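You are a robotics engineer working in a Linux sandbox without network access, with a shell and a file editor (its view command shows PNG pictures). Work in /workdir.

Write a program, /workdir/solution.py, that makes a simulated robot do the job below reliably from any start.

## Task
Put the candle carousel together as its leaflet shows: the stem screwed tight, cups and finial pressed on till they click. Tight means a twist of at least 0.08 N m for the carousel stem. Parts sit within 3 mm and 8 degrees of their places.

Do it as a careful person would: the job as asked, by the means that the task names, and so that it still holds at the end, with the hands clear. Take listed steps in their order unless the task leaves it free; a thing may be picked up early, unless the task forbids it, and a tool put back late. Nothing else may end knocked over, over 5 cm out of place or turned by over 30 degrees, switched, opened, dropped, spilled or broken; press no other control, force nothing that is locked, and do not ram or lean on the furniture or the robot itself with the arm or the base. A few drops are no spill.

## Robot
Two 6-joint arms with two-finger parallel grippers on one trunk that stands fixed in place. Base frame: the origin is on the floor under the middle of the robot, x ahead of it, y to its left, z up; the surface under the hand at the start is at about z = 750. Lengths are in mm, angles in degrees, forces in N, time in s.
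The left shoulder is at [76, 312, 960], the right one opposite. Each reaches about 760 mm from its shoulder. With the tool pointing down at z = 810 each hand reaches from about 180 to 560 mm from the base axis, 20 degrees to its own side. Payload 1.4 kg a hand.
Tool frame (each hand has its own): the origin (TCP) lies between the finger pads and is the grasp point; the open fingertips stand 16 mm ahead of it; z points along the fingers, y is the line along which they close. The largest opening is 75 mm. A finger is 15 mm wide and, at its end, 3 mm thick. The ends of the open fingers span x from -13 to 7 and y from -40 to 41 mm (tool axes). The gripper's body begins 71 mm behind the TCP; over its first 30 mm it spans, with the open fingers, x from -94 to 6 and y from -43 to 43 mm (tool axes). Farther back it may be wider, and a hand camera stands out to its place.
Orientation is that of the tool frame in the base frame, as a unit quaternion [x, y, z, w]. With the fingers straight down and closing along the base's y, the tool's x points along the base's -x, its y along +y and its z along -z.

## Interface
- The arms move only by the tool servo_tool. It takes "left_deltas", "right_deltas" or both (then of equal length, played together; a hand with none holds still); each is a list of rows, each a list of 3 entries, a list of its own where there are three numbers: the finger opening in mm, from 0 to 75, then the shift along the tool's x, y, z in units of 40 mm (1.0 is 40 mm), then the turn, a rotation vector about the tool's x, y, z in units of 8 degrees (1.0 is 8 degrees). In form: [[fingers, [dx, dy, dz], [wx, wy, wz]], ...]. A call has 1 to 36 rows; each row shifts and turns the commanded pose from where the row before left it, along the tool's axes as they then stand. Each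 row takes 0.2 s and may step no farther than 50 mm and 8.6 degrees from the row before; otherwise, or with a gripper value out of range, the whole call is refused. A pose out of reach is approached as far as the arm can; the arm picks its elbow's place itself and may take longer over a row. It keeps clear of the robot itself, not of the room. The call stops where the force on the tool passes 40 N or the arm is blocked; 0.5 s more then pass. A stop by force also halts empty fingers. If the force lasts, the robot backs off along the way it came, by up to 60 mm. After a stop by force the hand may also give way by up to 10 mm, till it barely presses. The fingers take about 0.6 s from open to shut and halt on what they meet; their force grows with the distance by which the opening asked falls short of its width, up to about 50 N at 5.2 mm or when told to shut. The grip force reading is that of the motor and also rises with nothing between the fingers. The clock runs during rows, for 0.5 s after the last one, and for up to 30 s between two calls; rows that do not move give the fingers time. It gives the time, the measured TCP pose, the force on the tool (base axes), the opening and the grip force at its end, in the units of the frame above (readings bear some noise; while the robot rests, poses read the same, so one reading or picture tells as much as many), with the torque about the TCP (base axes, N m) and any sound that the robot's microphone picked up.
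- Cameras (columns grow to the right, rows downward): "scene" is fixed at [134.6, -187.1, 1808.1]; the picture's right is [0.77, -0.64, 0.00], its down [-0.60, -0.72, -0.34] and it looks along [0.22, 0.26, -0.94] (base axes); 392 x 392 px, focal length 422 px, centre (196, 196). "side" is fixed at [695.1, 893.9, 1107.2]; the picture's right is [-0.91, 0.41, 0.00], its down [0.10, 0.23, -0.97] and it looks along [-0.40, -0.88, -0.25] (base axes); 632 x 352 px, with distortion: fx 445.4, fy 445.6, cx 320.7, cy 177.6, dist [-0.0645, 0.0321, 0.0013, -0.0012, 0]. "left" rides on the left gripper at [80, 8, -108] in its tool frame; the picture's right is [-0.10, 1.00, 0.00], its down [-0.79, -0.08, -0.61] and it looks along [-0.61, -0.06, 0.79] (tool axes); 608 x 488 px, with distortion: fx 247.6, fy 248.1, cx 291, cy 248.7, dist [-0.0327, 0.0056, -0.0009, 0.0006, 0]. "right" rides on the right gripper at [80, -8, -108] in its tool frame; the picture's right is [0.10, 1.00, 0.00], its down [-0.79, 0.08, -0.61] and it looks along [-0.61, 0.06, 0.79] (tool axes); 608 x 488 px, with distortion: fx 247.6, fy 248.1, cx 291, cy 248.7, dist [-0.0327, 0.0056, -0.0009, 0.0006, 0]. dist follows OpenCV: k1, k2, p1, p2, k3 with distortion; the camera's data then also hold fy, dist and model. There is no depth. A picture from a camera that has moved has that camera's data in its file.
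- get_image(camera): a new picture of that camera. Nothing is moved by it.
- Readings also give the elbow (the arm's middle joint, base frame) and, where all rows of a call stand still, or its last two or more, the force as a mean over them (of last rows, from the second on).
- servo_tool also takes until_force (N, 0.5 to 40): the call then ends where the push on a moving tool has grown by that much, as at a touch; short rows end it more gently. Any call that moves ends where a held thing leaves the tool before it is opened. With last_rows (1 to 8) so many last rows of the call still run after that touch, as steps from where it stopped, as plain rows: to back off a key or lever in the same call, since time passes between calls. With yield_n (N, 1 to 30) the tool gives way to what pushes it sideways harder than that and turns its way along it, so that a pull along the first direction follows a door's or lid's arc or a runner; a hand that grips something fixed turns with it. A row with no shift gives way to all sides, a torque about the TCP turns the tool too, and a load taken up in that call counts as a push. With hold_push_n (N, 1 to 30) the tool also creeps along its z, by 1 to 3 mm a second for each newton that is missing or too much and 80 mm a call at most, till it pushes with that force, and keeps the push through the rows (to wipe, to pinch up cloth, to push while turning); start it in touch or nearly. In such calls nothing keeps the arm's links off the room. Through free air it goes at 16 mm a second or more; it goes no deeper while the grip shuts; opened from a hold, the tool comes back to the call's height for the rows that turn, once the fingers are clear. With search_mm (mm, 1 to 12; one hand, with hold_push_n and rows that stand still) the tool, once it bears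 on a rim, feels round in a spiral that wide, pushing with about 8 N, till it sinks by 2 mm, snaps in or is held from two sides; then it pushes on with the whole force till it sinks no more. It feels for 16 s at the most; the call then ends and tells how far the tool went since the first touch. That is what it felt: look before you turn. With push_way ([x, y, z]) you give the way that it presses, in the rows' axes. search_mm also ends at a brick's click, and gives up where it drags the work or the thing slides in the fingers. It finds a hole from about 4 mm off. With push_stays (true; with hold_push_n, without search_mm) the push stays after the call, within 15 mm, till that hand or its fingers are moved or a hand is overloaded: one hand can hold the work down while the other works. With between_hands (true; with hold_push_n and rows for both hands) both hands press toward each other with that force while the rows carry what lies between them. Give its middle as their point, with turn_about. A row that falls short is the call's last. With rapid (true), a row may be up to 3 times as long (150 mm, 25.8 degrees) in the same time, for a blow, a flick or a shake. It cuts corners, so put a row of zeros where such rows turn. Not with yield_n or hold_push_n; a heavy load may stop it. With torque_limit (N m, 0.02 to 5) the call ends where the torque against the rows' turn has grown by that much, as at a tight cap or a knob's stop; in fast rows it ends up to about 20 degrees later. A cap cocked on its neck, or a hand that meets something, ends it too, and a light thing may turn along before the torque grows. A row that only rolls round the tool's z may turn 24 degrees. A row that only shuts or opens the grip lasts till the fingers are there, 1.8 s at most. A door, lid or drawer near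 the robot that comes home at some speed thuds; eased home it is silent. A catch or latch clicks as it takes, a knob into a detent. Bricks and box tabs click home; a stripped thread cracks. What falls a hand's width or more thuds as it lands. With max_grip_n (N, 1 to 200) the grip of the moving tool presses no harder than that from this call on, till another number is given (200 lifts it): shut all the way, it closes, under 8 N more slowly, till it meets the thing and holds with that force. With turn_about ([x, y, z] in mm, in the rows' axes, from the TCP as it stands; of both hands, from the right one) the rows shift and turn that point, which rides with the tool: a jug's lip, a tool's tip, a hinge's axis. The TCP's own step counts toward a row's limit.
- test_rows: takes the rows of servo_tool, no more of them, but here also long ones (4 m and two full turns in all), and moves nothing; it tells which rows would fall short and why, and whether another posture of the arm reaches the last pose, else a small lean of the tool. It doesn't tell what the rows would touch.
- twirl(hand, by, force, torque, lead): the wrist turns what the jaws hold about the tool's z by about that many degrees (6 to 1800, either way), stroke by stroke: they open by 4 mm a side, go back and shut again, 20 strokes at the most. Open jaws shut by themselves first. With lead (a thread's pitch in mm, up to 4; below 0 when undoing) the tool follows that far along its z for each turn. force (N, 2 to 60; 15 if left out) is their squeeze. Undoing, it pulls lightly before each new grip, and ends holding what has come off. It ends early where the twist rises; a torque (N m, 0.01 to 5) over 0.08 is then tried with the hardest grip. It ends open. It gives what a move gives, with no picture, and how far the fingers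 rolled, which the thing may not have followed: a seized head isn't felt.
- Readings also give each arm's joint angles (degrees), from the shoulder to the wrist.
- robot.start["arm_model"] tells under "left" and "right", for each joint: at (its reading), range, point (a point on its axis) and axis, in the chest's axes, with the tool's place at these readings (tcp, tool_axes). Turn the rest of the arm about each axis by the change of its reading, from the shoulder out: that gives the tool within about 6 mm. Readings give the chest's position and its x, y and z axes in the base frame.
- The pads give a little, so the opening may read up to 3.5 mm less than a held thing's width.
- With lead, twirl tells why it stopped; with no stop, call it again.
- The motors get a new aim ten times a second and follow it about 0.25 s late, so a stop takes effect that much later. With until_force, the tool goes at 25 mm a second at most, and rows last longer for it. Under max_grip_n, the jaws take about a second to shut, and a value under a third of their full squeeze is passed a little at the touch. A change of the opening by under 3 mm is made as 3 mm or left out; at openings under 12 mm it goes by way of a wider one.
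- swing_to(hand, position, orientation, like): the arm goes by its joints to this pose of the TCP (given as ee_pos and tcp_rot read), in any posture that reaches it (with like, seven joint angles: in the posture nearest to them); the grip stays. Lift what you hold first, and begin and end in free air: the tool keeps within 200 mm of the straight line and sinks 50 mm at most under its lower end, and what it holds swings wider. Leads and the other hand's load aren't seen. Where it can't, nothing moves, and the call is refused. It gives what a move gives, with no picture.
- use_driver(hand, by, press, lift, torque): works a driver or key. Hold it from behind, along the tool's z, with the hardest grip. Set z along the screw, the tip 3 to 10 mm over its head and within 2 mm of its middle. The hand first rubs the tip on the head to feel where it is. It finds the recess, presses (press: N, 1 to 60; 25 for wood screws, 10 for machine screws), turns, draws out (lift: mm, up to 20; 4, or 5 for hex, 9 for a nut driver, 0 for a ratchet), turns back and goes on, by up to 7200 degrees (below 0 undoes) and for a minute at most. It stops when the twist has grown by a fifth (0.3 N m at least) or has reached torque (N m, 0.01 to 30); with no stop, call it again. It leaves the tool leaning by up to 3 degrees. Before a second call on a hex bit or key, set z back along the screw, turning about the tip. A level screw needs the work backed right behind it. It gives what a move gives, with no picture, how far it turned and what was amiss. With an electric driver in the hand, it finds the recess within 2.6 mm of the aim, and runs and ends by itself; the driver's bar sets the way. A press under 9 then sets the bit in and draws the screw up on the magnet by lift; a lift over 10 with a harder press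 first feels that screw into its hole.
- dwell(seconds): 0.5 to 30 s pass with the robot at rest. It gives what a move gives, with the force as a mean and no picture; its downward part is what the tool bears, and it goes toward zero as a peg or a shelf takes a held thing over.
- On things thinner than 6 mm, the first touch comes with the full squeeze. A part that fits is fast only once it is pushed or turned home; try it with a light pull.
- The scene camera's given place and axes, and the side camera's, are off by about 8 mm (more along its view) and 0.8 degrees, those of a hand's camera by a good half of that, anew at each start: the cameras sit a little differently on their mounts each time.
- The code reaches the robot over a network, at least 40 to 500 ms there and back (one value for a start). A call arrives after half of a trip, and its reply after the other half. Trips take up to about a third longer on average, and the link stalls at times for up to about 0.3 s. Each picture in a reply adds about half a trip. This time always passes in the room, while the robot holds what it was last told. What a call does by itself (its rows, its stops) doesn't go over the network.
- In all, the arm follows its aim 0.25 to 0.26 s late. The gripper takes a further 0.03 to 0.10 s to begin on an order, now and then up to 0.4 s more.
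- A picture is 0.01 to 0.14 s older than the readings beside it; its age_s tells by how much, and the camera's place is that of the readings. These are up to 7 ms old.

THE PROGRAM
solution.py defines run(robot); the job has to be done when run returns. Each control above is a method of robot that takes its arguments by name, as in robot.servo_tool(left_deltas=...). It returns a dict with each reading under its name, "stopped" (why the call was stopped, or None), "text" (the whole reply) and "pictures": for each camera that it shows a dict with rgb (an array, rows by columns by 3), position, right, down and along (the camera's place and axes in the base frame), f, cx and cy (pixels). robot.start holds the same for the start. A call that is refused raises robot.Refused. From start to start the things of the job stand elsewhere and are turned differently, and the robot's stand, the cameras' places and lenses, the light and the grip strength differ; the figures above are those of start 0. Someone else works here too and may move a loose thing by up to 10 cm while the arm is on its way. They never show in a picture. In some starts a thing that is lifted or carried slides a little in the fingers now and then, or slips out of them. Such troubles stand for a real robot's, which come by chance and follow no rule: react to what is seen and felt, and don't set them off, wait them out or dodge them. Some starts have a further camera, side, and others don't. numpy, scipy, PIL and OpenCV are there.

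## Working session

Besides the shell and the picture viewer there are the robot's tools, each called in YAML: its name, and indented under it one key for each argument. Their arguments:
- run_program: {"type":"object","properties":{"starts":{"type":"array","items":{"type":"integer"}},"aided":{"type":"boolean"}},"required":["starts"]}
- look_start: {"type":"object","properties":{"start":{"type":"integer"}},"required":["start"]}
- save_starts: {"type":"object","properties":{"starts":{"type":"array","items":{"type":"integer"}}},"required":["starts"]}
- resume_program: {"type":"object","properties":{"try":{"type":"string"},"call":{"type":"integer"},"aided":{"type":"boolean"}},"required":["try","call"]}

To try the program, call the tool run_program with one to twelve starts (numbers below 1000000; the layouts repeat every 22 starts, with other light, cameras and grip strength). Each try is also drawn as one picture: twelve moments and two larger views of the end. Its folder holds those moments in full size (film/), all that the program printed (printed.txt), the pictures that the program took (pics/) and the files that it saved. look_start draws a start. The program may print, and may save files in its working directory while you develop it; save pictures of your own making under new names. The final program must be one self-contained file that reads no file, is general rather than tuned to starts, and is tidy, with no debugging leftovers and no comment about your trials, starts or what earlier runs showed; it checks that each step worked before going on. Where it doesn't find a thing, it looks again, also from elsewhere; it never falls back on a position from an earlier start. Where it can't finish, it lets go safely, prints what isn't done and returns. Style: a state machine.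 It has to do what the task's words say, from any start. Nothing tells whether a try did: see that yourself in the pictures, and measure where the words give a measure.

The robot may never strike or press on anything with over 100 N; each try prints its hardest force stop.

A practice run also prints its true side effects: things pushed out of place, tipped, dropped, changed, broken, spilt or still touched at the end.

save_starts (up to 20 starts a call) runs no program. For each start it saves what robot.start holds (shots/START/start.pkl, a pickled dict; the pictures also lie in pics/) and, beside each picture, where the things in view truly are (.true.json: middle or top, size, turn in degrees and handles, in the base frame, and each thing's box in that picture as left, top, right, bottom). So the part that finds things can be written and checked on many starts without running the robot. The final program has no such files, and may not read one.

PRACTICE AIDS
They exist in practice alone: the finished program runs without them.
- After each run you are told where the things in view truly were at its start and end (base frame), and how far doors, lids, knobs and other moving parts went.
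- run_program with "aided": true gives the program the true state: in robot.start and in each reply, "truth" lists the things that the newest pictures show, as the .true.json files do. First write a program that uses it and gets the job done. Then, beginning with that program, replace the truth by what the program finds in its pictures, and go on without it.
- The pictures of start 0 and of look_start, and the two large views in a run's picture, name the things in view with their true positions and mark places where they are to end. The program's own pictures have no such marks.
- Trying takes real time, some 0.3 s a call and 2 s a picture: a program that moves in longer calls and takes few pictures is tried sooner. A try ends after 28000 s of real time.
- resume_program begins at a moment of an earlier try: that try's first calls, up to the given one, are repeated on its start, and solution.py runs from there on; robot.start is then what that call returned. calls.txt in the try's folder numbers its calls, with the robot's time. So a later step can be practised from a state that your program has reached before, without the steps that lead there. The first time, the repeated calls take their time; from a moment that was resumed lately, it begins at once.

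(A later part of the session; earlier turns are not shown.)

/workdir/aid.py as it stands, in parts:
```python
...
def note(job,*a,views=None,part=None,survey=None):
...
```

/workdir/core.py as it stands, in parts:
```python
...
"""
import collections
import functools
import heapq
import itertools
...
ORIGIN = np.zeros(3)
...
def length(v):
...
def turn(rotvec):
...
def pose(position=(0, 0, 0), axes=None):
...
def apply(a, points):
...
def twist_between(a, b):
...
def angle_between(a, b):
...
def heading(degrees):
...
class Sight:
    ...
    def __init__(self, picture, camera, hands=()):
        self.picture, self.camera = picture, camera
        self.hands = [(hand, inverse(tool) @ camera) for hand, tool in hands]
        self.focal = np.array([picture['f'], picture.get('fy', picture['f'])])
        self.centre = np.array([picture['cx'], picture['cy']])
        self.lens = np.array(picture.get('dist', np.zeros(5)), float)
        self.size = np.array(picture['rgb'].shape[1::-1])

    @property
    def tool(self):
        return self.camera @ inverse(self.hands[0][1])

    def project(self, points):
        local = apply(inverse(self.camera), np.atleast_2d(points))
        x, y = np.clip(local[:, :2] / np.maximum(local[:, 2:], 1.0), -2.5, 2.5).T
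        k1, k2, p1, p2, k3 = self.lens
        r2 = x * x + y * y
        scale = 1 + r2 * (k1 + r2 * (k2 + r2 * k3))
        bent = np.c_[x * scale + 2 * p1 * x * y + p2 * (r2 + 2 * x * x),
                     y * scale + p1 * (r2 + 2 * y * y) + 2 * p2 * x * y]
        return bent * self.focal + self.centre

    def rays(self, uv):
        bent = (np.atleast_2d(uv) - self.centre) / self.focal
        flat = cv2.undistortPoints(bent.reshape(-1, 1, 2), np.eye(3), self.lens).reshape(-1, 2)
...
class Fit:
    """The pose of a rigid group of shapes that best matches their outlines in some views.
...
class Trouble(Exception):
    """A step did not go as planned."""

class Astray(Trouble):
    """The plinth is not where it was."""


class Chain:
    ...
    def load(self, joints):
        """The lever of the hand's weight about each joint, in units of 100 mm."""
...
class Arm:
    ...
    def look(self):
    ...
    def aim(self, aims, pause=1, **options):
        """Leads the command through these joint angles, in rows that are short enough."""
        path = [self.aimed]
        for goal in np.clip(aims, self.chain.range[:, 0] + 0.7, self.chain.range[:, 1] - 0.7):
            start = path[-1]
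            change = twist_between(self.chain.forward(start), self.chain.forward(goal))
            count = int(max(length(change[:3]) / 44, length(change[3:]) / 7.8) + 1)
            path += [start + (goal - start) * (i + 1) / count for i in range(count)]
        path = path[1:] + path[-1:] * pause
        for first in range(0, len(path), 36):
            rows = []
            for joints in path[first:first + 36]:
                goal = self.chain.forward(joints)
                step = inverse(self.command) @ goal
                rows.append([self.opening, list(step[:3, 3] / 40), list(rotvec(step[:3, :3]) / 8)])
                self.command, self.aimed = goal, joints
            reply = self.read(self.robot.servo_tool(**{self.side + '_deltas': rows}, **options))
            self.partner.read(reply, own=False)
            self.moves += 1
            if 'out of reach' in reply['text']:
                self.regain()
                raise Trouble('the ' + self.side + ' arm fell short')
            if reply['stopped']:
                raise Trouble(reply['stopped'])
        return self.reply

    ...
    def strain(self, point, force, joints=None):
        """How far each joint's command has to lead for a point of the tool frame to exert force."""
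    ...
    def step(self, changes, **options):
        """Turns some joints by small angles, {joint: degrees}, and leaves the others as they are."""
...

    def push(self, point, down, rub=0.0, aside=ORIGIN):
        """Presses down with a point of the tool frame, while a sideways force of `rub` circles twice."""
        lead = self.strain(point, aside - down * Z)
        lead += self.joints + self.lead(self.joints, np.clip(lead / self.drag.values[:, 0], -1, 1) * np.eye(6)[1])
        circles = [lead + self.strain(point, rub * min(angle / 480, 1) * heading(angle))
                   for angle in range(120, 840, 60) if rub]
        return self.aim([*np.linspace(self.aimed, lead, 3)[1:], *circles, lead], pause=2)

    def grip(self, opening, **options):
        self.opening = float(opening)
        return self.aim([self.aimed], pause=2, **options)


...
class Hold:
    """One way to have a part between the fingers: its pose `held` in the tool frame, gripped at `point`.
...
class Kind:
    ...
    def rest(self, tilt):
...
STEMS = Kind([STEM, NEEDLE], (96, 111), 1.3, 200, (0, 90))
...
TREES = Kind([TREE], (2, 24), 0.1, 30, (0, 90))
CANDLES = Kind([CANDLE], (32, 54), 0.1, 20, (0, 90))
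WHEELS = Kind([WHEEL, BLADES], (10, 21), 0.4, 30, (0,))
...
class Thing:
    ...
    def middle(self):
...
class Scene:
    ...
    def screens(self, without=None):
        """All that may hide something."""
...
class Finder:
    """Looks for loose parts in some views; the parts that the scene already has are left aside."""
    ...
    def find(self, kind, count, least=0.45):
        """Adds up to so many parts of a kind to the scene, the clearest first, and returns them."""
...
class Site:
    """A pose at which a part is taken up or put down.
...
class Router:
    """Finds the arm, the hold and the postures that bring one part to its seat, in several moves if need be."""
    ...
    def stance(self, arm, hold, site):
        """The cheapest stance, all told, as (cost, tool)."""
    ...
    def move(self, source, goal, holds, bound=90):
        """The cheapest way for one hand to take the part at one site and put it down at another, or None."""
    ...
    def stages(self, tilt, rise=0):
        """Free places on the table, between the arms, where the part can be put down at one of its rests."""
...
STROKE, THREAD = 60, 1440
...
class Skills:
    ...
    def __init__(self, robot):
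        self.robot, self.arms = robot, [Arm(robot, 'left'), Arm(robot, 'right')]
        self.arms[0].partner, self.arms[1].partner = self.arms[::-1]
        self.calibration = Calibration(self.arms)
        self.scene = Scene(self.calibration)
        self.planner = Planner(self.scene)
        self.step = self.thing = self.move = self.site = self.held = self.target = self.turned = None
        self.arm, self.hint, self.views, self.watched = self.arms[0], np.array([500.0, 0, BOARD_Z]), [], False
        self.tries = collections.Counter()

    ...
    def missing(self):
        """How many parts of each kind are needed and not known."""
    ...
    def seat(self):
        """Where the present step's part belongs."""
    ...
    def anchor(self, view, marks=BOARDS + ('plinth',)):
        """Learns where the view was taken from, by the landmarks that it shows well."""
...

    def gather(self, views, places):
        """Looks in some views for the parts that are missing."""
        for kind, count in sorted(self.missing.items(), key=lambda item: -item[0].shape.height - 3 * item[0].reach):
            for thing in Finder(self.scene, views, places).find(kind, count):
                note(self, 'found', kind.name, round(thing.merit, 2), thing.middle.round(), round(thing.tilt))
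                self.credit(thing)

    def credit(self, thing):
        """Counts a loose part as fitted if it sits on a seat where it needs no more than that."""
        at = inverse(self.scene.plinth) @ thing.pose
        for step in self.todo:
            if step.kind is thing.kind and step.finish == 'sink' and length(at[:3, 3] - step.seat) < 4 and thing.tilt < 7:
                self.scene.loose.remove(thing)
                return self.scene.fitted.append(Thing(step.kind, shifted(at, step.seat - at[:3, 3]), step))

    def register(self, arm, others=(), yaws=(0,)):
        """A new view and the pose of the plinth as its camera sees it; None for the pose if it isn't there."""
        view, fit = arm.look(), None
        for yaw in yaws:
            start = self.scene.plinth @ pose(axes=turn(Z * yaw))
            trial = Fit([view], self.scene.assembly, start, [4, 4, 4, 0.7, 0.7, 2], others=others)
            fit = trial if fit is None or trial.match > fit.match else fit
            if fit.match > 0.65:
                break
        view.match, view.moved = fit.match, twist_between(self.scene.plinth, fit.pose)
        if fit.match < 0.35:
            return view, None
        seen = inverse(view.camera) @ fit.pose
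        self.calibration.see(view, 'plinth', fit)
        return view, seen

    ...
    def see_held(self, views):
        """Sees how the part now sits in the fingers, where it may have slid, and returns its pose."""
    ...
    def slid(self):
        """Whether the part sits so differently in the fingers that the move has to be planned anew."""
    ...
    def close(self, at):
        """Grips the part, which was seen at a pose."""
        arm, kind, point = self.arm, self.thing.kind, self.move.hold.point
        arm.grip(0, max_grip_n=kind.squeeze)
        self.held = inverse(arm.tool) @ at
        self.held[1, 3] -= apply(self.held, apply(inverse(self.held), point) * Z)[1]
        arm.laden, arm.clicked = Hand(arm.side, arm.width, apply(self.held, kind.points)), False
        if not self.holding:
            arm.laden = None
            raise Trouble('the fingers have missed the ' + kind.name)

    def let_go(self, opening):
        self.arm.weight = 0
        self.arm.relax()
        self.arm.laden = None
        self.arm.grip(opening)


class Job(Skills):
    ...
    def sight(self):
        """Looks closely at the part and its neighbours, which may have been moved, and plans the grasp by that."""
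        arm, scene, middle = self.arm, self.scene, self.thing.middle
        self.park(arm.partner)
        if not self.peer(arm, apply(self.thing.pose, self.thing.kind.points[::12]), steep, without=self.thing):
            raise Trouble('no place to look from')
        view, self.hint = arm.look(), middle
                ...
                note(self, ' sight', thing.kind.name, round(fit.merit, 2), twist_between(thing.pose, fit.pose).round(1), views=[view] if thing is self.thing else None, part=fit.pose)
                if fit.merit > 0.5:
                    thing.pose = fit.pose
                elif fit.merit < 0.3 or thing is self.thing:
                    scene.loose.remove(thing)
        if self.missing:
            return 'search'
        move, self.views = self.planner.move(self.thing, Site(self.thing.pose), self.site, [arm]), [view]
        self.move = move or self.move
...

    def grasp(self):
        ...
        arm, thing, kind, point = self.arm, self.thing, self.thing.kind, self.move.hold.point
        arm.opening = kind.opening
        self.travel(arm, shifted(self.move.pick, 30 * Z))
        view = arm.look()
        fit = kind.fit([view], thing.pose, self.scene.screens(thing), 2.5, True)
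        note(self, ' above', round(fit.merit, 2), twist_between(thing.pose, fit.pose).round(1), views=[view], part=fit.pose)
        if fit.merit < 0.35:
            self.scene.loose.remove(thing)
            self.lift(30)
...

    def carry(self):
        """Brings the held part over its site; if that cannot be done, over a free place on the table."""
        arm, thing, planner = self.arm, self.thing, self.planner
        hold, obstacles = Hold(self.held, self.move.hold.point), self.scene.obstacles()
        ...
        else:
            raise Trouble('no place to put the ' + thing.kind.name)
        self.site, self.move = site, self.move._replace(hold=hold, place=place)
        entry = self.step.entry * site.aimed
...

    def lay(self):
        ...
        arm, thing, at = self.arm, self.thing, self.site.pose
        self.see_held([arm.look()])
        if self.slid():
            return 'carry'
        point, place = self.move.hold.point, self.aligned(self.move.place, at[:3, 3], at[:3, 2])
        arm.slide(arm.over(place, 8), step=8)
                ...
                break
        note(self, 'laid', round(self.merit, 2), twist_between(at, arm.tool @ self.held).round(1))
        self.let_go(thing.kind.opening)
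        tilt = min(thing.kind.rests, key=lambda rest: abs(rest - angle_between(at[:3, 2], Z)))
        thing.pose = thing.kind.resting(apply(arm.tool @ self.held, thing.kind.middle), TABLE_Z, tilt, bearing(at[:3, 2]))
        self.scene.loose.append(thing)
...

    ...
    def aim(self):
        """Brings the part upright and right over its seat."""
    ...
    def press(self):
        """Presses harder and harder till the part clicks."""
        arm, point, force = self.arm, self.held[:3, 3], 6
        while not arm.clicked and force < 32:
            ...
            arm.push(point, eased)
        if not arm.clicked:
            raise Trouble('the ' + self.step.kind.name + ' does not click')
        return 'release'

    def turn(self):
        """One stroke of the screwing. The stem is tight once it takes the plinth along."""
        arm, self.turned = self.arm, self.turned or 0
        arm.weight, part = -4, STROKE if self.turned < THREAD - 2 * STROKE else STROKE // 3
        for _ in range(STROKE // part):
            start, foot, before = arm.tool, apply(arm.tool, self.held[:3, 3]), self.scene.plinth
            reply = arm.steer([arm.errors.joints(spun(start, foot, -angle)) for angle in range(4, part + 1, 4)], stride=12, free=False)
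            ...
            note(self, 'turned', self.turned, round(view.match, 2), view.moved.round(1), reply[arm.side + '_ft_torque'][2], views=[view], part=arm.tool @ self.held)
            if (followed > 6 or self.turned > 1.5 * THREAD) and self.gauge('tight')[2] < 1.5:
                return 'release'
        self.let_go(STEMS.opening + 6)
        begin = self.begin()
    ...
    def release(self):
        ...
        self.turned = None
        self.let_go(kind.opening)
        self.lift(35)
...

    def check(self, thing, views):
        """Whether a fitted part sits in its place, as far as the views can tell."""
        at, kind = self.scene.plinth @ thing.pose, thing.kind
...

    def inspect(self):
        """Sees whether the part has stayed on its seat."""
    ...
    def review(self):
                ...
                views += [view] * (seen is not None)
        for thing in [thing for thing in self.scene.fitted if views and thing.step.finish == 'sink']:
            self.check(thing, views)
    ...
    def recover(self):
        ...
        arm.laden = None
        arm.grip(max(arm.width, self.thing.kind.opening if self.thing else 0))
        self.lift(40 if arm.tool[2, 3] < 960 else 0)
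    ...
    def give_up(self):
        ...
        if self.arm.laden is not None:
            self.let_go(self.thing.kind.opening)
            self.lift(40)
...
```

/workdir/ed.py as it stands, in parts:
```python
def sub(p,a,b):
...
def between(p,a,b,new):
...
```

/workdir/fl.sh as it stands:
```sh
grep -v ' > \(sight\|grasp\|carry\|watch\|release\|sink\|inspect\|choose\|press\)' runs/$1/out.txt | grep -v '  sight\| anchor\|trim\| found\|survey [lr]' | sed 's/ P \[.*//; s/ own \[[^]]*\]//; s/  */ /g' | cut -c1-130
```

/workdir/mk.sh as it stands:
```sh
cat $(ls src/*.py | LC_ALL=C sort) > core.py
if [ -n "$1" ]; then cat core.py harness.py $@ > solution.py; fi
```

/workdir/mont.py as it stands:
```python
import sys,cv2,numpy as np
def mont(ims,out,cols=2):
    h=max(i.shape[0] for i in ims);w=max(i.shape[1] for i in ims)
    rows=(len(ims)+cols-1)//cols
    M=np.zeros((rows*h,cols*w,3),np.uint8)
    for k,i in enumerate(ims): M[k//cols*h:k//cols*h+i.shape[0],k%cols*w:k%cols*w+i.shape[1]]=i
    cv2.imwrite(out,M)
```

```bash
cd /workdir; cat t49.py; export OMP_NUM_THREADS=1; ls runs | tail -20; sh fl.sh 031_start3 | grep -n 'turned 1[3-9]\|tight\|press\|blocked' | head -70
```

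```text
from dbg import *
import sys
for run in sys.argv[1:]:
    C=pickle.load(open(f'runs/{run}/calls.pkl','rb'))[1]; s=pickle.load(open('shots/%s/start.pkl'%run.split('start')[1],'rb'))
    P=lambda r,h:pose(r[h+'_ee_pos'],Rotation.from_quat(r[h+'_tcp_rot']).as_matrix())
    cmd={h:P(s,h) for h in('left','right')}; t0=0
    for n,name,kw,r in C:
        if name=='swing_to': cmd[kw['hand']]=pose(kw['position'],Rotation.from_quat(kw['orientation']).as_matrix())
        if name=='servo_tool':
            h='left' if 'left_deltas' in kw else 'right'
            for g,d,w in kw[h+'_deltas']: cmd[h]=cmd[h]@pose(np.array(d)*40,turn(np.array(w)*8))
            tw=twist_between(P(r,h),cmd[h])
            if length(tw[:3])>32 or r['stopped'] or r.get('heard'): print(n,h,len(kw[h+'_deltas']),'%.1f'%(r['t']-t0),round(length(tw[:3])),round(length(tw[3:]),1),'tilt',round(angle_between(P(r,h)[:3,2],-Z)),r[h+'_wrist_force'],r['stopped'],r.get('heard'))
            if 'commanded pose is now' in r['text']: cmd[h]=P(r,h); print(r['text'][:300])
        t0=r.get('t',t0)
029_start19
029_start2
029_start20
029_start5
029_start8
030_start1
030_start11
030_start13
030_start14
030_start16
030_start18
030_start21
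030_start3
030_start4
030_start6
030_start7
030_start9
031_start11
031_start14
031_start3
11:81 turned 180 0.78 [-0.7 0.2 0.1 0.1 -0. -0. ] 0.02 T [513, 102, 844] 158 0
30:249 turned 1320 0.74 [ 0. 0.5 -0. 0.1 -0. -0.1] 0.02 T [513, 102, 841] 114 0
31:257 turned 1340 0.78 [-0.2 -0.2 0.1 0.1 0. -0. ] -0.01 T [513, 102, 841] 94 0
32:259 turned 1360 0.8 [ 0.1 -0.1 -0.1 -0. 0. -0. ] -0.01 T [513, 102, 841] 75 0
33:261 turned 1380 0.8 [-0. 0.1 0. 0.1 0. -0. ] 0.03 T [513, 102, 841] 56 0
34:268 turned 1400 0.8 [ 0.1 -0.1 -0. -0.1 -0. -0.1] 0.01 T [513, 102, 841] 36 0
35:270 turned 1420 0.79 [ 0.3 -0.3 0.1 -0.1 0. -0. ] 0.04 T [513, 102, 841] 16 0
36:272 turned 1440 0.77 [ 0. 0. -0. -0. -0. -0.] 0.02 T [513, 102, 841] -3 0
37:279 turned 1460 0.81 [ 0. -0.1 0.1 -0. -0. -0.1] 0.14 T [513, 102, 841] -23 0
38:281 turned 1480 0.85 [ 0.7 3.7 0.1 0.1 -0.1 -4.3] 0.41 T [514, 106, 841] -32 0
39:283 turned 1500 0.81 [ 0.8 3.5 -0.2 -0.1 0. -3.7] 0.36 T [515, 109, 841] -35 0
40:291 turned 1520 0.93 [ 1.4 7.9 0.1 0.1 -0. -14.8] 0.36 T [516, 117, 841] -50 0
41:293 tight m [0.78 0.93 0.68] miss [-0.01 -0.35 -0.58] lean [ 0.45 -0.41] T [516, 117, 841] -50 0
48:323 press 10 [-1.59 0.32 -1.11] [-4.0, 1.3, 10.4] None 
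49:324 press 14 [-2.29 0.29 -2.29] [0.3, 0.5, 15.2] None 
50:325 press 18 [-3.13 0.56 -4.47] [1.4, -1.6, 18.5] snap 
56:359 press 10 [-2.07 -0.83 -1.1 ] [0.6, 0.2, 11.4] None 
57:360 press 14 [-2.94 -0.64 -2.58] [-2.6, 1.3, 15.5] None 
58:361 press 18 [-3.71 -0.83 -4.72] [-1.3, 0.8, 21.4] snap 
65:394 press 10 [-0.3 2.03 -1.2 ] [-0.2, 0.8, 10.0] None 
66:395 press 14 [-0.39 2.15 -1.99] [-0.8, 0.1, 14.8] None 
67:396 press 18 [-0.3 2.13 -3.91] [-0.7, 1.0, 19.6] snap 
73:431 press 10 [-1.74 -0.11 -1.07] [-3.0, 1.3, 10.4] None 
74:432 press 14 [-1.87 -0.46 -2.14] [-1.5, 0.7, 15.5] None 
75:433 press 18 [-1.9 -0.97 -3.71] [-1.6, -0.5, 24.6] snap 
150:press: stopped in row 5 (right hand): the arm was blocked; the commanded pose is now the measured one
154:829 press 10 [-1.49 -1.51 -0.51] [-3.6, -2.2, 11.3] None 
155:press: stopped in row 5 (right hand): the arm was blocked; the commanded pose is now the measured one
```

```bash
cd /workdir; cat harness.py; cat ed.py; cat dbg.py; ls runs/031_start3; ls -d tries/* 2>/dev/null | tail -3; ls | head -150 | tr '\n' ' '
```

```text
import pickle,traceback,sys,time
np.set_printoptions(precision=2,suppress=True,linewidth=220)
LOG=[]
class Spy:
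    def __init__(s,robot): s.r=robot; s.start=robot.start; s.Refused=robot.Refused; s.n=0; s.k=0; s.truth=robot.start.get('truth')
    def __getattr__(s,name):
        f=getattr(s.r,name)
        def call(**kw):
            r=f(**kw); s.n+=1
            if r.get('truth'): s.truth=r['truth']
            CALLS.append((s.n,name,kw,{k:v for k,v in r.items() if k!='pictures'}))
            if name=='get_image': r['pictures'][kw['camera']]['k']=s.k; s.k+=1
            return r
        return call
CALLS=[]
def head(r): return ' | '.join(l for l in r['text'].split('\n') if not l.startswith(('left joints','right joints','left_','right_','chest','t:')))
def run(robot):
    out=sys.stdout; sys.stdout=open('out.txt','w',buffering=1)
    try: experiment(Spy(robot))
    except Exception: traceback.print_exc(file=sys.stdout); print('CRASH',file=out)
    finally:
        pickle.dump(LOG,open('log.pkl','wb')); pickle.dump((None,CALLS),open('calls.pkl','wb')); sys.stdout=out
def sub(p,a,b):
    p='src/'+p+'.py' if '.' not in p else p
    s=open(p).read(); assert a in s,(p,a); open(p,'w').write(s.replace(a,b))
def between(p,a,b,new):
    p='src/'+p+'.py' if '.' not in p else p
    s=open(p).read(); i=s.index(a); j=s.index(b,i+1) if b else len(s); open(p,'w').write(s[:i]+new+s[j:])
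from core import *
from mont import mont
import pickle,time
np.set_printoptions(precision=2,suppress=True,linewidth=200)
def readcam(p): return pose(p['position'],Rotation.from_matrix(np.array([p['right'],p['down'],p['along']]).T).as_matrix())
def draw(view,placed,half=None,scale=None,size=450,centre=None):
    O=[(s,view.outline(s,a,placed)) for s,a in placed]; O=[(s,o) for s,o in O if o is not None]
    if not O: return np.zeros((size,size,3),np.uint8)
    uv=np.vstack([o[2] for _,o in O]); c=(uv.min(0)+uv.max(0))/2 if centre is None else np.array(centre)
    half=half or max(np.ptp(uv,axis=0).max()/2+10,20); k=size/(2*half)
    M=np.array([[-k,0,size/2+k*c[0]],[0,-k,size/2+k*c[1]]])
    im=cv2.warpAffine((255*(view.rgb/255)**0.8).astype(np.uint8)[...,::-1].copy(),M,(size,size),flags=cv2.INTER_CUBIC)
    for s,(P,N,uv,ac,sc) in O:
        off,cl=view.edges(uv,ac,s.colour,2)
        for q,o,w in zip(uv,off,cl):
            cv2.circle(im,tuple(int(v) for v in np.round((M@np.r_[q,1])*16)),18,(0,255,0) if w>.25 and abs(o)<1 else (255,0,255),-1,cv2.LINE_AA,4)
    return im
calls.pkl
calls.txt
film
film.png
log.pkl
out.txt
pics
printed.txt
solution.py
aid.py calls.py core.py dbg.py det0.pkl det1.pkl det10.pkl det11.pkl det12.pkl det13.pkl det14.pkl det15.pkl det16.pkl det17.pkl det18.pkl det19.pkl det2.pkl det20.pkl det21.pkl det3.pkl det4.pkl det5.pkl det6.pkl det7.pkl det8.pkl det9.pkl drift.py ed.py fits.pkl fl.sh h_job_old.txt harness.py jlog.py lg.py lib0.py mk.sh mont.py obs.pkl off.py pics runs shapefit.py shots solution.py src start0 sv.py t1.py t10.py t11.py t12.py t13.py t14.py t15.py t16.py t17.py t18.py t19.py t2.py t20.py t21.py t22.py t23.py t24.py t25.py t25a.txt t25b.txt t3.py t30.py t31.py t4.py t40.py t41.py t42.py t43.py t44.py t45.py t46.py t47.py t47a.txt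 t47b.txt t48.py t49.py t5.py t50.py t51.py t52.py t6.py t7.py t8.py t9.py t9b.py tab.py v1.png v2.png vis0.py x1.py x10.py x11.py x2.py x3.py x4.py x5.py x6.py x7.py x8.py x9.py xlib.py 
```

```bash
cd /workdir; export OMP_NUM_THREADS=1; python t49.py 031_start3 | tail -20; tail -30 runs/031_start3/printed.txt; sed -n '/823 /,/835 /p' runs/031_start3/out.txt | cut -c1-200; tail -3 runs/031_start3/calls.txt
```

```text
left_tcp_rot: [0.391, 0.774, -0.207, 0.453]
left_wrist_force: [0.2, -0.4, -0.7]
left_mean force: [0.69, 0.59, 0.17]
left_ft_torque: [-0.02, -0.01, -0.01]
left_width: 75.1
left_gripper_force: 0.0
left_joint angles: [1.8, -2.0, 0.0, 114.3, 19.5, 48.9, -32.
826 right 17 4.4 46 7.2 tilt 51 [-1.6, -1.5, 7.0] None None
829 right 5 4.2 102 16.8 tilt 50 [-3.6, -2.2, 11.3] None None
830 right 5 2.4 145 24.4 tilt 51 [-2.1, -1.1, 3.5] stopped in row 5 (right hand): the arm was blocked; the commanded pose is now the measured one snap
t: 2079.2
left_ee_pos: [453.2, 201.3, 1001.7]
left_tcp_rot: [0.409, 0.811, -0.169, 0.383]
left_wrist_force: [0.0, 0.7, -0.1]
left_mean force: [0.19, 0.02, 0.08]
left_ft_torque: [0.0, 0.01, 0.01]
left_width: 75.1
left_gripper_force: 0.0
left_joint angles: [4.3, 2.8, 0.0, 106.2, 32.2, 56.7, -37.2]
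lef
1146 3243.0 s servo_tool
1147 3243.5 s get_image
1148 3247.4 s servo_tool
```

```bash
cd /workdir; export OMP_NUM_THREADS=1; python t49.py 031_start3 | grep '^[0-9]' | tail -12; grep -n '^8[12][0-9] \|^83[0-5] \|^press' runs/031_start3/out.txt | cut -c1-220; python - <<'E'
import pickle
C=pickle.load(open('runs/031_start3/calls.pkl','rb'))[1]
for n,name,kw,r in C:
    if n in (821,822,823,824,829,830): print(n,name,len(kw.get('right_deltas',[])),r['t'],r['right_joint angles'],r['right_ee_pos'],r['right_wrist_force'],r['right_ft_torque'],r['text'].split('\n')[0][:200])
E
```

```text
431 left 5 3.8 41 5.9 tilt 2 [-3.0, 1.3, 10.4] None None
432 left 5 2.0 57 8.3 tilt 1 [-1.5, 0.7, 15.5] None None
433 left 5 2.0 71 10.3 tilt 1 [-1.6, -0.5, 24.6] None snap
434 left 5 2.0 41 5.7 tilt 2 [-3.1, 0.5, 11.4] None None
496 right 17 4.4 40 6.5 tilt 52 [0.2, 1.3, 1.4] None None
500 right 5 2.0 34 5.2 tilt 52 [-2.1, -0.7, 5.6] None None
585 left 17 4.4 32 4.6 tilt 32 [-2.8, 1.8, 4.4] None None
805 right 17 4.4 47 7.4 tilt 50 [0.5, 0.3, 4.6] None None
808 right 5 4.5 109 17.9 tilt 50 [-1.3, -0.7, 2.5] stopped in row 5 (right hand): the arm was blocked; the commanded pose is now the measured one None
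826 right 17 4.4 46 7.2 tilt 51 [-1.6, -1.5, 7.0] None None
829 right 5 4.2 102 16.8 tilt 50 [-3.6, -2.2, 11.3] None None
830 right 5 2.4 145 24.4 tilt 51 [-2.1, -1.1, 3.5] stopped in row 5 (right hand): the arm was blocked; the commanded pose is now the measured one snap
324:press: stopped in row 5 (right hand): the arm was blocked; the commanded pose is now the measured one
326:811 > carry cpu 217
327:813 > watch cpu 217
328:816 hover m [0.65 0.59 0.65] miss [ 2.34 -3.53 12.6 ] lean [0.44 1.28] own [-1.8  2.9  2.1] T [519, 114, 928] -61 1 P [516, 117] -120
329:824 trim 0.18 [ 0.14  0.12 13.45] 
330:828 landed m [0.64 0.59 0.63] miss [-0.36 -0.2   2.7 ] lean [2.14 0.64] own [-1.3 -0.9 -2.4] T [517, 117, 918] -60 1 P [516, 117] -120
331:828 > press cpu 224
332:829 press 10 [-1.49 -1.51 -0.51] [-3.6, -2.2, 11.3] None 
333:press: stopped in row 5 (right hand): the arm was blocked; the commanded pose is now the measured one
334:830 > recover cpu 224
335:832 > release cpu 224
336:835 > choose cpu 224
337:835 > review cpu 224
821 servo_tool 2 2061.4 [40.5, 41.8, 0.0, 69.3, 17.2, 81.7, -2.5] [507.0, 110.5, 942.5] [1.4, 0.5, 0.5] [-0.03, 0.0, -0.02] t: 2061.4
822 servo_tool 2 2062.8 [40.5, 41.8, 0.0, 69.3, 17.2, 81.7, -2.5] [507.1, 110.3, 942.3] [-0.2, -0.1, -0.4] [0.0, 0.01, -0.02] t: 2062.8
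823 servo_tool 2 2064.2 [40.5, 41.8, 0.0, 69.3, 17.5, 81.6, -2.5] [505.8, 109.9, 941.3] [0.0, -0.3, -0.4] [0.04, 0.03, -0.02] t: 2064.2
824 servo_tool 2 2065.7 [40.5, 41.8, 0.0, 69.3, 17.4, 81.5, -2.5] [506.0, 110.4, 942.0] [0.0, 1.2, 0.5] [0.01, 0.01, 0.0] t: 2065.7
829 servo_tool 5 2076.8 [40.3, 43.5, 0.0, 68.9, 18.2, 81.5, -2.6] [505.4, 108.2, 924.9] [-3.6, -2.2, 11.3] [0.08, -0.09, -0.03] t: 2076.8
830 servo_tool 5 2079.2 [40.4, 43.3, 0.0, 68.8, 17.9, 81.3, -2.5] [506.2, 110.0, 928.9] [-2.1, -1.1, 3.5] [-0.04, -0.03, -0.03] t: 2079.2
```

```bash
cd /workdir; grep ' check ' runs/031_start3/out.txt | cut -c1-150; grep -n 'hover\|landed\|sunk' runs/031_start3/out.txt | sed 's/ P \[.*//; s/  */ /g' | cut -c1-150 | sed -n '11,60p'
```

```text
473 check tree 0.7 169 [ 0.1  0.   0.1 -0.9 -0.2  0. ] T [551, 178, 799] -69 0 P [516, 117] -120
507 check tree 0.62 159 [ 0.4 -0.2  0.1 -0.4 -0.1 -0. ] T [482, 56, 799] -70 0 P [516, 117] -120
552 check candle 0.85 164 [ 0.3 -0.   3.   0.   0.   0. ] T [583, 134, 815] -1 0 P [516, 117] -120
618 check candle 0.75 158 [ 0.   0.1  1.5  0.3 -0.1 -0. ] T [534, 51, 815] 99 0 P [517, 117] -120
657 check candle 0.87 142 [ 0.2 -0.   1.8 -1.4  0.4  0. ] T [499, 183, 815] -129 0 P [517, 117] -120
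740 check candle 0.84 138 [-0.5 -0.5  2.4 -0.5  0.6 -0. ] T [451, 99, 815] 50 0 P [517, 117] -120
778 check vane wheel 0.32 431 [-0.7  1.  -1.  -0.4  1.3  1.7] T [517, 117, 891] -70 0 P [516, 117] -120
842 check tree 0.71 98 [ 0.6 -0.3 -0.5  0.   1.2 -0. ] T [552, 178, 799] -69 0 P [517, 117] -120
842 check tree 0.58 114 [ 0.2 -1.8  1.7 -0.1  1.2  0. ] T [482, 56, 799] -70 0 P [517, 117] -120
842 check candle 0.82 109 [ 1.3 -1.3  3.3 -0.6 -0.4 -0. ] T [583, 135, 815] -1 0 P [517, 117] -120
842 check candle 0.76 132 [ 0.3 -0.9  3.6 -0.3  1.2 -0. ] T [535, 51, 815] 99 0 P [517, 117] -120
842 check candle 0.85 128 [ 1.  -0.5  3.4  0.4  0.3 -0. ] T [499, 183, 815] -129 0 P [517, 117] -120
842 check candle 0.82 148 [ 1.  -1.4  3.9  0.3 -0.2 -0. ] T [451, 99, 815] 50 0 P [517, 117] -120
842 check vane wheel 0.29 338 [ 1.2 -0.9 -0.6  0.2 -1.4 -1. ] T [517, 117, 891] -70 0 P [517, 117] -120
148:419 hover m [0.71 0.7 0.57] miss [ 3.85 -7.99 20.35] lean [-2.31 1.27] own [2.1 2.8 1.7] T [454, 92, 805] 70 2
150:430 landed m [0.75 0.73 0.61] miss [-0.23 0.13 1.24] lean [ 0.01 -0.91] own [-1.1 -1.3 0.4] T [451, 99, 785] 71 1
169:454 hover m [0.54 0.83 0.47] miss [ 5.99 6.89 27.72] lean [-1.63 -0.13] own [-1. -2.5 -0.9] T [556, 184, 826] -70 2
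170:457 hover m [0.54 0.82 0.5 ] miss [ 5.31 -4.99 23.08] lean [-1.71 1. ] own [ 1.2 3.2 -0.1] T [556, 173, 822] -70 2
172:464 landed m [0.43 0.8 0.43] miss [-0.78 0.47 6.92] lean [ 0.14 -0.71] own [-0.7 2.2 -0.8] T [551, 178, 806] -69 1
174:468 sunk m [0.36 0.79 0.44] miss [0.21 1.08 0.69] lean [ 0.14 -0.33] own [-0.5 -1.4 -0.8] T [552, 178, 799] -69 1
190:488 hover m [0.73 0.64 0.48] miss [ 0.48 4.81 32.14] lean [-1.15 -0.78] own [-1.1 -1.5 0.8] T [481, 60, 831] -69 2
192:498 landed m [0.64 0.61 0.45] miss [-0.84 -0.52 7.79] lean [0.49 0.48] own [-2.1 -1. -1.4] T [481, 55, 807] -70 1
194:502 sunk m [0.61 0.61 0.4 ] miss [ 0.02 -0.05 -0.03] lean [ 0.37 -0.61] own [-3. -0.1 -0.4] T [482, 55, 799] -70 1
210:522 hover m [0.69 0.76 0.84] miss [ 4.97 -0.63 32.46] lean [-2.31 0.05] own [-0.5 3.5 -0.2] T [585, 134, 846] -1 2
212:535 landed m [0.57 0.73 0.81] miss [-0.61 0.35 7.16] lean [0.51 0.03] own [-1.4 -0.5 -0. ] T [581, 135, 819] -1 0
214:539 sunk m [0.56 0.74 0.77] miss [ 0.4 -0.04 2.88] lean [0.85 0.26] own [-0.7 -0.5 -0.5] T [582, 135, 814] -1 0
215:543 sunk m [0.55 0.73 0.78] miss [ 0.44 -0.04 2.96] lean [0.35 0.31] own [-0.3 -0.2 -0.1] T [582, 134, 815] -1 1
216:547 sunk m [0.55 0.73 0.78] miss [ 0.4 -0.06 2.85] lean [0.45 0.05] own [-0.2 0.1 -0.2] T [582, 134, 815] -1 1
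231:570 hover m [0.74 0.8 0.78] miss [ 4.57 -8.4 36.37] lean [-1.35 1.41] own [-0.9 0.9 0.2] T [538, 43, 849] 99 2
232:573 hover m [0.75 0.76 0.75] miss [ 4.58 0.63 25.88] lean [-1.53 0.45] own [-1.9 -3.8 0.4] T [538, 52, 838] 100 2
234:587 landed m [0.72 0.76 0.69] miss [ 1.16 -2.91 17.8 ] lean [0.46 1.28] own [-1.1 0.2 -1.2] T [536, 49, 830] 99 1
235:591 hover m [0.75 0.78 0.76] miss [ 6.59 -5.37 29.32] lean [-0.6 1.72] own [ 0.8 -0.4 1.2] T [540, 47, 842] 99 2
237:601 landed m [0.71 0.75 0.65] miss [-0.97 0.13 4.37] lean [ 0.97 -0.33] own [-0.8 0.4 -0.3] T [534, 51, 817] 99 1
239:605 sunk m [0.74 0.74 0.66] miss [ 0.04 -0.34 2.06] lean [-0.05 -0.09] own [ 0.2 1.2 -0.5] T [535, 51, 814] 99 0
240:609 sunk m [0.75 0.76 0.66] miss [ 0.33 -0.28 2.1 ] lean [-0.32 -0.22] own [ 0.2 0.4 -0.2] T [535, 51, 814] 99 0
241:613 sunk m [0.73 0.78 0.65] miss [ 0.44 -0.2 2.06] lean [-0.13 -0.06] own [-0.3 -0.5 0.2] T [535, 51, 814] 99 0
257:638 hover m [0.76 0.68 0.81] miss [ 3.42 -5.93 35.27] lean [-1.98 1.86] own [ 0.2 2.3 -0.5] T [500, 176, 849] -130 2
259:648 landed m [0.62 0.67 0.82] miss [1.07 0.73 9.85] lean [-0.04 0.49] own [-0.5 0.2 -1. ] T [499, 182, 824] -130 1
261:652 sunk m [0.62 0.7 0.74] miss [1.4 1.23 0.72] lean [0.45 0.47] own [ 0. 0.4 -0.6] T [499, 182, 815] -130 1
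275:676 hover m [0.75 0.83 0.84] miss [ 3.35 -6.18 29.24] lean [-2.29 0.69] own [-0.4 0.1 0.7] T [454, 94, 842] 50 2
277:705 landed m [0.66 0.85 0.81] miss [ 1.39 1.16 17.55] lean [-0.88 -2.29] own [-0.7 -1.6 -0.6] T [453, 100, 830] 50 1
278:709 hover m [0.71 0.81 0.81] miss [ 3.32 0.03 28.47] lean [-1.28 -2.17] own [ 0. -1. 0.6] T [454, 99, 841] 50 1
279:712 hover m [0.7 0.84 0.81] miss [ 5.24 -2.65 27.2 ] lean [-1.43 -0.09] own [-0.4 -0.7 0.4] T [456, 98, 841] 50 2
281:723 landed m [0.67 0.8 0.72] miss [-0.58 -0.78 7.48] lean [ 0.86 -0.64] own [-0.8 0.5 -0.3] T [452, 99, 820] 50 1
283:727 sunk m [0.67 0.82 0.71] miss [0.26 0.56 2.44] lean [-0.04 -0.19] own [-0.1 -0.2 -0.3] T [451, 100, 815] 50 1
284:731 sunk m [0.67 0.82 0.71] miss [0.27 0.6 2.48] lean [-0.14 -0.52] own [ 0.1 -0.4 -0.2] T [452, 99, 815] 50 0
285:735 sunk m [0.65 0.81 0.7 ] miss [0.31 0.67 2.57] lean [-0.15 -0.55] own [ 0.4 -0.4 0.2] T [452, 99, 815] 50 0
301:757 hover m [0.7 0.72 0.3 ] miss [ 6.93 -2.02 40.81] lean [-1.05 0.36] own [-3.1 0.9 -2.1] T [523, 115, 933] -69 2
303:769 landed m [0.68 0.71 0.31] miss [-1.81 0.31 14.77] lean [0.3 0.04] own [-2.6 1.3 0.8] T [516, 117, 909] -70 2
305:773 sunk m [0.68 0.72 0.33] miss [-0.32 -0.39 -3.07] lean [-0.57 0.15] own [-0.6 1.3 0.2] T [517, 117, 891] -70 1
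320:794 hover m [0.64 0.49 0.59] miss [-1.46 6.21 28.54] lean [-0.63 -2.45] own [-1.2 -1.9 -1.2] T [514, 122, 944] -60 2
322:807 landed m [0.67 0.51 0.64] miss [-0.19 -0.51 2.7 ] lean [1.2 1.38] own [-1.2 -0. -1.9] T [516, 117, 918] -61 1
328:816 hover m [0.65 0.59 0.65] miss [ 2.34 -3.53 12.6 ] lean [0.44 1.28] own [-1.8 2.9 2.1] T [519, 114, 928] -61 1
330:828 landed m [0.64 0.59 0.63] miss [-0.36 -0.2 2.7 ] lean [2.14 0.64] own [-1.3 -0.9 -2.4] T [517, 117, 918] -60 1
```

```bash
cd /workdir; cat > e1.py <<'E'
from ed import *
sub('d_arm','''class Astray(Trouble):''','''class Blocked(Trouble):
    """The arm has stayed far behind its command."""


class Astray(Trouble):''')
sub('d_arm',"raise Trouble(reply['stopped'])","raise (Blocked if 'blocked' in reply['stopped'] else Trouble)(reply['stopped'])")
between('d_arm','    def push(self, point','    def grip(','''    def pressing(self, point, force):
        """The command under which a point of the tool frame exerts a force."""
        lead = self.strain(point, force)
        return lead + self.joints + self.lead(self.joints, np.clip(lead / self.drag.values[:, 0], -1, 1) * np.eye(6)[1])

    def push(self, point, down, rub=0.0, aside=ORIGIN, then=None):
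        """Presses down while a sideways force of `rub` circles twice; the force is eased to `then` at the end."""
        full = self.pressing(point, aside - down * Z)
        circles = [full + self.strain(point, rub * min(angle / 480, 1) * heading(angle))
                   for angle in range(120, 840, 60) if rub]
        easing = [] if then is None else [full, *np.linspace(full, self.pressing(point, -then * Z), 5)]
        return self.aim([*np.linspace(self.aimed, full, 3)[1:], *circles, full, *easing], pause=2)

''')
between('h_job','    @property\n    def holding','    @property\n    def seat','''    @property
    def holding(self):
        """Whether the fingers stand as far apart as the part that they should have."""
        if self.arm.laden is None:
            return False
        hold = self.move.hold
        return (4 if hold.crude else self.thing.kind.width - 5) < self.arm.width < hold.opening - 9

''')
between('h_job','    def gather(self','    def register(','''    def gather(self, views, places):
        """Looks in some views for the parts that are missing, first on the seats that they were put on."""
        for thing in [thing for thing in self.doubted if thing.step in self.todo and self.seated(thing, views) > 0.4]:
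            self.scene.fitted.append(thing)
        for kind, count in sorted(self.missing.items(), key=lambda item: -item[0].shape.height - 3 * item[0].reach):
            for thing in Finder(self.scene, views, places).find(kind, count):
                note(self, 'found', kind.name, round(thing.merit, 2), thing.middle.round(), round(thing.tilt))

    def seated(self, thing, views):
        """How clearly the views show a part on its seat, from 0 to 1; nan if they don't show the seat."""
        at, kind = self.scene.plinth @ thing.pose, thing.kind
        others = [(shape, self.scene.plinth @ local) for shape, local in self.scene.assembly if local is not thing.pose]
        fit = Fit(views, kind.members, at, [1.5, 1.5, 3, 3, 3, 8 if kind is WHEELS else 0.01], others=others)
        off = twist_between(at, fit.pose)
        note(self, 'check', kind.name, round(fit.merit, 2), len(fit.hits), off.round(1), views=views, part=fit.pose)
        if len(fit.hits) < 20:
            return np.nan
        thing.pose = thing.pose @ pose(axes=turn(Z * off[5]))
        return fit.merit * (fit.merit < 0.4 or length(off[:2]) < 4 and off[2] < 5 and length(off[3:5]) < 9)

    def check(self, thing, views):
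        """Takes a part off the list of the fitted ones if the views show that it isn't on its seat."""
        if self.seated(thing, views) < 0.18:
            self.scene.fitted.remove(thing)
            self.doubted.append(thing)
            self.hint = apply(self.scene.plinth, thing.pose[:3, 3] * [1, 1, 0])

''')
sub('h_job',"        self.tries = collections.Counter()","        self.tries, self.doubted = collections.Counter(), []")
between('h_job','    def check(self, thing, views):\n        """Whether','    def inspect','')
sub('h_job',"arm.grip(0, max_grip_n=kind.squeeze)","arm.grip(0, max_grip_n=12 if self.move.hold.crude else kind.squeeze)")
sub('h_job','''                if fit.merit > 0.5:
                    thing.pose = fit.pose
                elif fit.merit < 0.3 or thing is self.thing:
                    scene.loose.remove(thing)
''','''                if fit.merit > (0.3 if thing is self.thing else 0.45):
                    thing.pose = fit.pose
                elif fit.merit < 0.2 or thing is self.thing:
                    scene.loose.remove(thing)
''')
sub('h_job',"        move, self.views = self.planner.move(self.thing, Site(self.thing.pose), self.site, [arm]), [view]",
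"""        holds = self.thing.kind.pinches if self.move.hold.crude else self.thing.kind.holds
        move, self.views = Router(scene, [arm], self.thing).move(Site(self.thing.pose), self.site, holds), [view]""")
sub('h_job',"arm.opening = kind.opening\n        self.travel","arm.opening = self.move.hold.opening\n        self.travel")
sub('h_job','''        view = arm.look()
        fit = kind.fit([view], thing.pose, self.scene.screens(thing), 2.5, True)''','''        view = arm.look()
        self.anchor(view)
        fit = kind.fit([view], thing.pose, self.scene.screens(thing), 3.5, True)''')
sub('h_job',"if fit.merit < 0.35:\n            self.scene.loose","if fit.merit < 0.2:\n            self.scene.loose")
between('h_job','''        arm, thing, planner = self.arm''','''        else:
            raise Trouble('no place to put''','''        arm, thing, planned = self.arm, self.thing, self.move.hold
        router, hold = Router(self.scene, [arm], thing), Hold(self.held, planned.point, planned.opening, 0, planned.crude)
        sites = [self.seat if self.site.aimed else self.site] * (self.tries['entry'] < 8)
        sites += [site for rise in (0, 10, 25) for tilt in thing.kind.rests for site in router.stages(tilt, rise)]
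        for site in sites:
            place = router.stance(arm, hold, site)[1]
            if place is not None:
                break
''')
sub('h_job','''        self.see_held([arm.look()])
        if self.slid():
            return 'carry'
''','''        if not self.move.hold.crude:
            self.see_held([arm.look()])
            if self.slid():
                return 'carry'
''')
sub('h_job','''round(self.merit, 2), twist_between(at, arm.tool @ self.held).round(1))
        self.let_go(thing.kind.opening)
        tilt = min(thing.kind.rests, key=lambda rest: abs(rest - angle_between(at[:3, 2], Z)))
''','''round(getattr(self, 'merit', 0), 2), twist_between(at, arm.tool @ self.held).round(1))
        self.let_go()
        tilt = thing.kind.rest(angle_between(at[:3, 2], Z))
''')
sub('h_job','''    def let_go(self, opening):''','''    def let_go(self, wider=0):''')
sub('h_job',"self.arm.grip(opening)","self.arm.grip(self.move.hold.opening + wider)")
sub('h_job',"self.let_go(STEMS.opening + 6)","self.let_go(6)")
sub('h_job',"self.let_go(kind.opening)","self.let_go()")
sub('h_job',"self.let_go(self.thing.kind.opening)","self.let_go()")
sub('h_job',"self.thing.kind.opening if self.thing else 0","self.move.hold.opening if self.move else 0")
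between('h_job','''        arm, point, force = self.arm, self.held[:3, 3], 6''','''        if not arm.clicked:
            raise Trouble('the ' + self.step''','''        arm, point = self.arm, self.held[:3, 3]
        for force in (13, 17, 21, 25, 29):
            if arm.clicked or apply(arm.tool, point)[2] < self.target[2] - 6:
                break
            with contextlib.suppress(Blocked):
                arm.push(point, force, 1.5 * (force > 24), then=2)
            note(self, 'press', force, apply(arm.tool, point) - self.target, arm.reply['stopped'], arm.reply.get('heard'))
''')
sub('a_geom','import collections\n','import collections\nimport contextlib\n')
sub('h_job',"STROKE if self.turned < THREAD - 2 * STROKE else STROKE // 3\n","STROKE if self.turned < THREAD - 2 * STROKE else STROKE // 5\n        before = self.scene.plinth\n")
sub('h_job',"start, foot, before = arm.tool, apply(arm.tool, self.held[:3, 3]), self.scene.plinth","start, foot = arm.tool, apply(arm.tool, self.held[:3, 3])")
sub('h_job',"followed > 6 or","followed > 3 or")
sub('h_job',"if views and thing.step.finish == 'sink']","if views and thing.kind in (TREES, CANDLES)]")
E
python e1.py && sh mk.sh aid.py x11.py && cat x11.py && export OMP_NUM_THREADS=1 && python t25.py 3 6 8 14
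```

```text
STOP=lambda job,state:False
3 [515. 100.] | stem l c5 l-59 a2 -59/60>5/60 | cup l c16 l9 a7 -109/9>-84/10 | cup l c22 l19 a7 -80/19>35/20 | cup l c12 l0 a7 0/0>0/0 | cup l c13 l0 a7 0/0>0/0 | tree l c13 l-50 a10 -49/50>-4/50 3s | tree r c12 l-50 a10 20/50>35/50 3s | vane l c16 l-50 a10 -40/50>-4/50 3s | fini r c40 l-39 a13 19/39>35/40
6 [479.  37.] | stem r c5 l-39 a2 -19/40>67/39 | cup l c14 l0 a7 0/0>0/0 | cup l c24 l19 a7 90/19>27/20 | cup l c12 l0 a7 0/0>0/0 | cup l c14 l-9 a7 -10/10>-102/10 | tree l c15 l-50 a13 -50/50>-52/50 4s | tree r c12 l-19 a10 10/20>-2/20 5s | vane r c18 l-50 a10 8/50>57/49 | finiCRUDE T90 r c37 l-95 a13 -25/19>142/5 11s RELAY T90 | fini T90 r c45 l-59 a13 -45/30>37/59
8 [524. -49.] | stem r c5 l-39 a2 -29/39>57/40 | cup r c21 l-29 a7 50/29>47/30 | cup l c21 l-29 a7 0/30>-32/30 | cup l c22 l-29 a7 -10/29>-42/30 | cup l c15 l9 a7 -100/10>37/10 | tree r c13 l-19 a10 -10/20>7/20 8s | tree r c14 l-29 a13 -10/30>7/30 | vane r c19 l-50 a10 23/50>17/50 | finiCRUDE T90 r c22 l-87 a13 -148/2>-150/9 15s RELAY T90 | fini T90 r c45 l-59 a13 135/30>7/60
14 [562.  47.] | stem r c5 l-59 a2 -10/60>62/60 | cup r c30 l-50 a10 50/49>62/50 7s | cup l c22 l-29 a7 -10/30>-37/30 | cup l c18 l-19 a10 0/20>-37/20 | cup l c16 l0 a7 0/0>0/0 | tree l c28 l-50 a13 -49/50>-67/50 12s | tree r c13 l-29 a13 0/30>22/30 | vane l c17 l-50 a10 -39/50>-27/50 | finiCRUDE T90 r c23 l99 a13 -52/9>150/9 11s RELAY T90 | fini T90 r c45 l-59 a13 -45/30>22/60
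```

```bash
cd /workdir; echo "STOP=lambda job,state:job.robot.n>1300 or job.tries['search']>14 or job.tries['recover']>8" > x11.py; sh mk.sh aid.py x11.py
```

```text
(no output)
```

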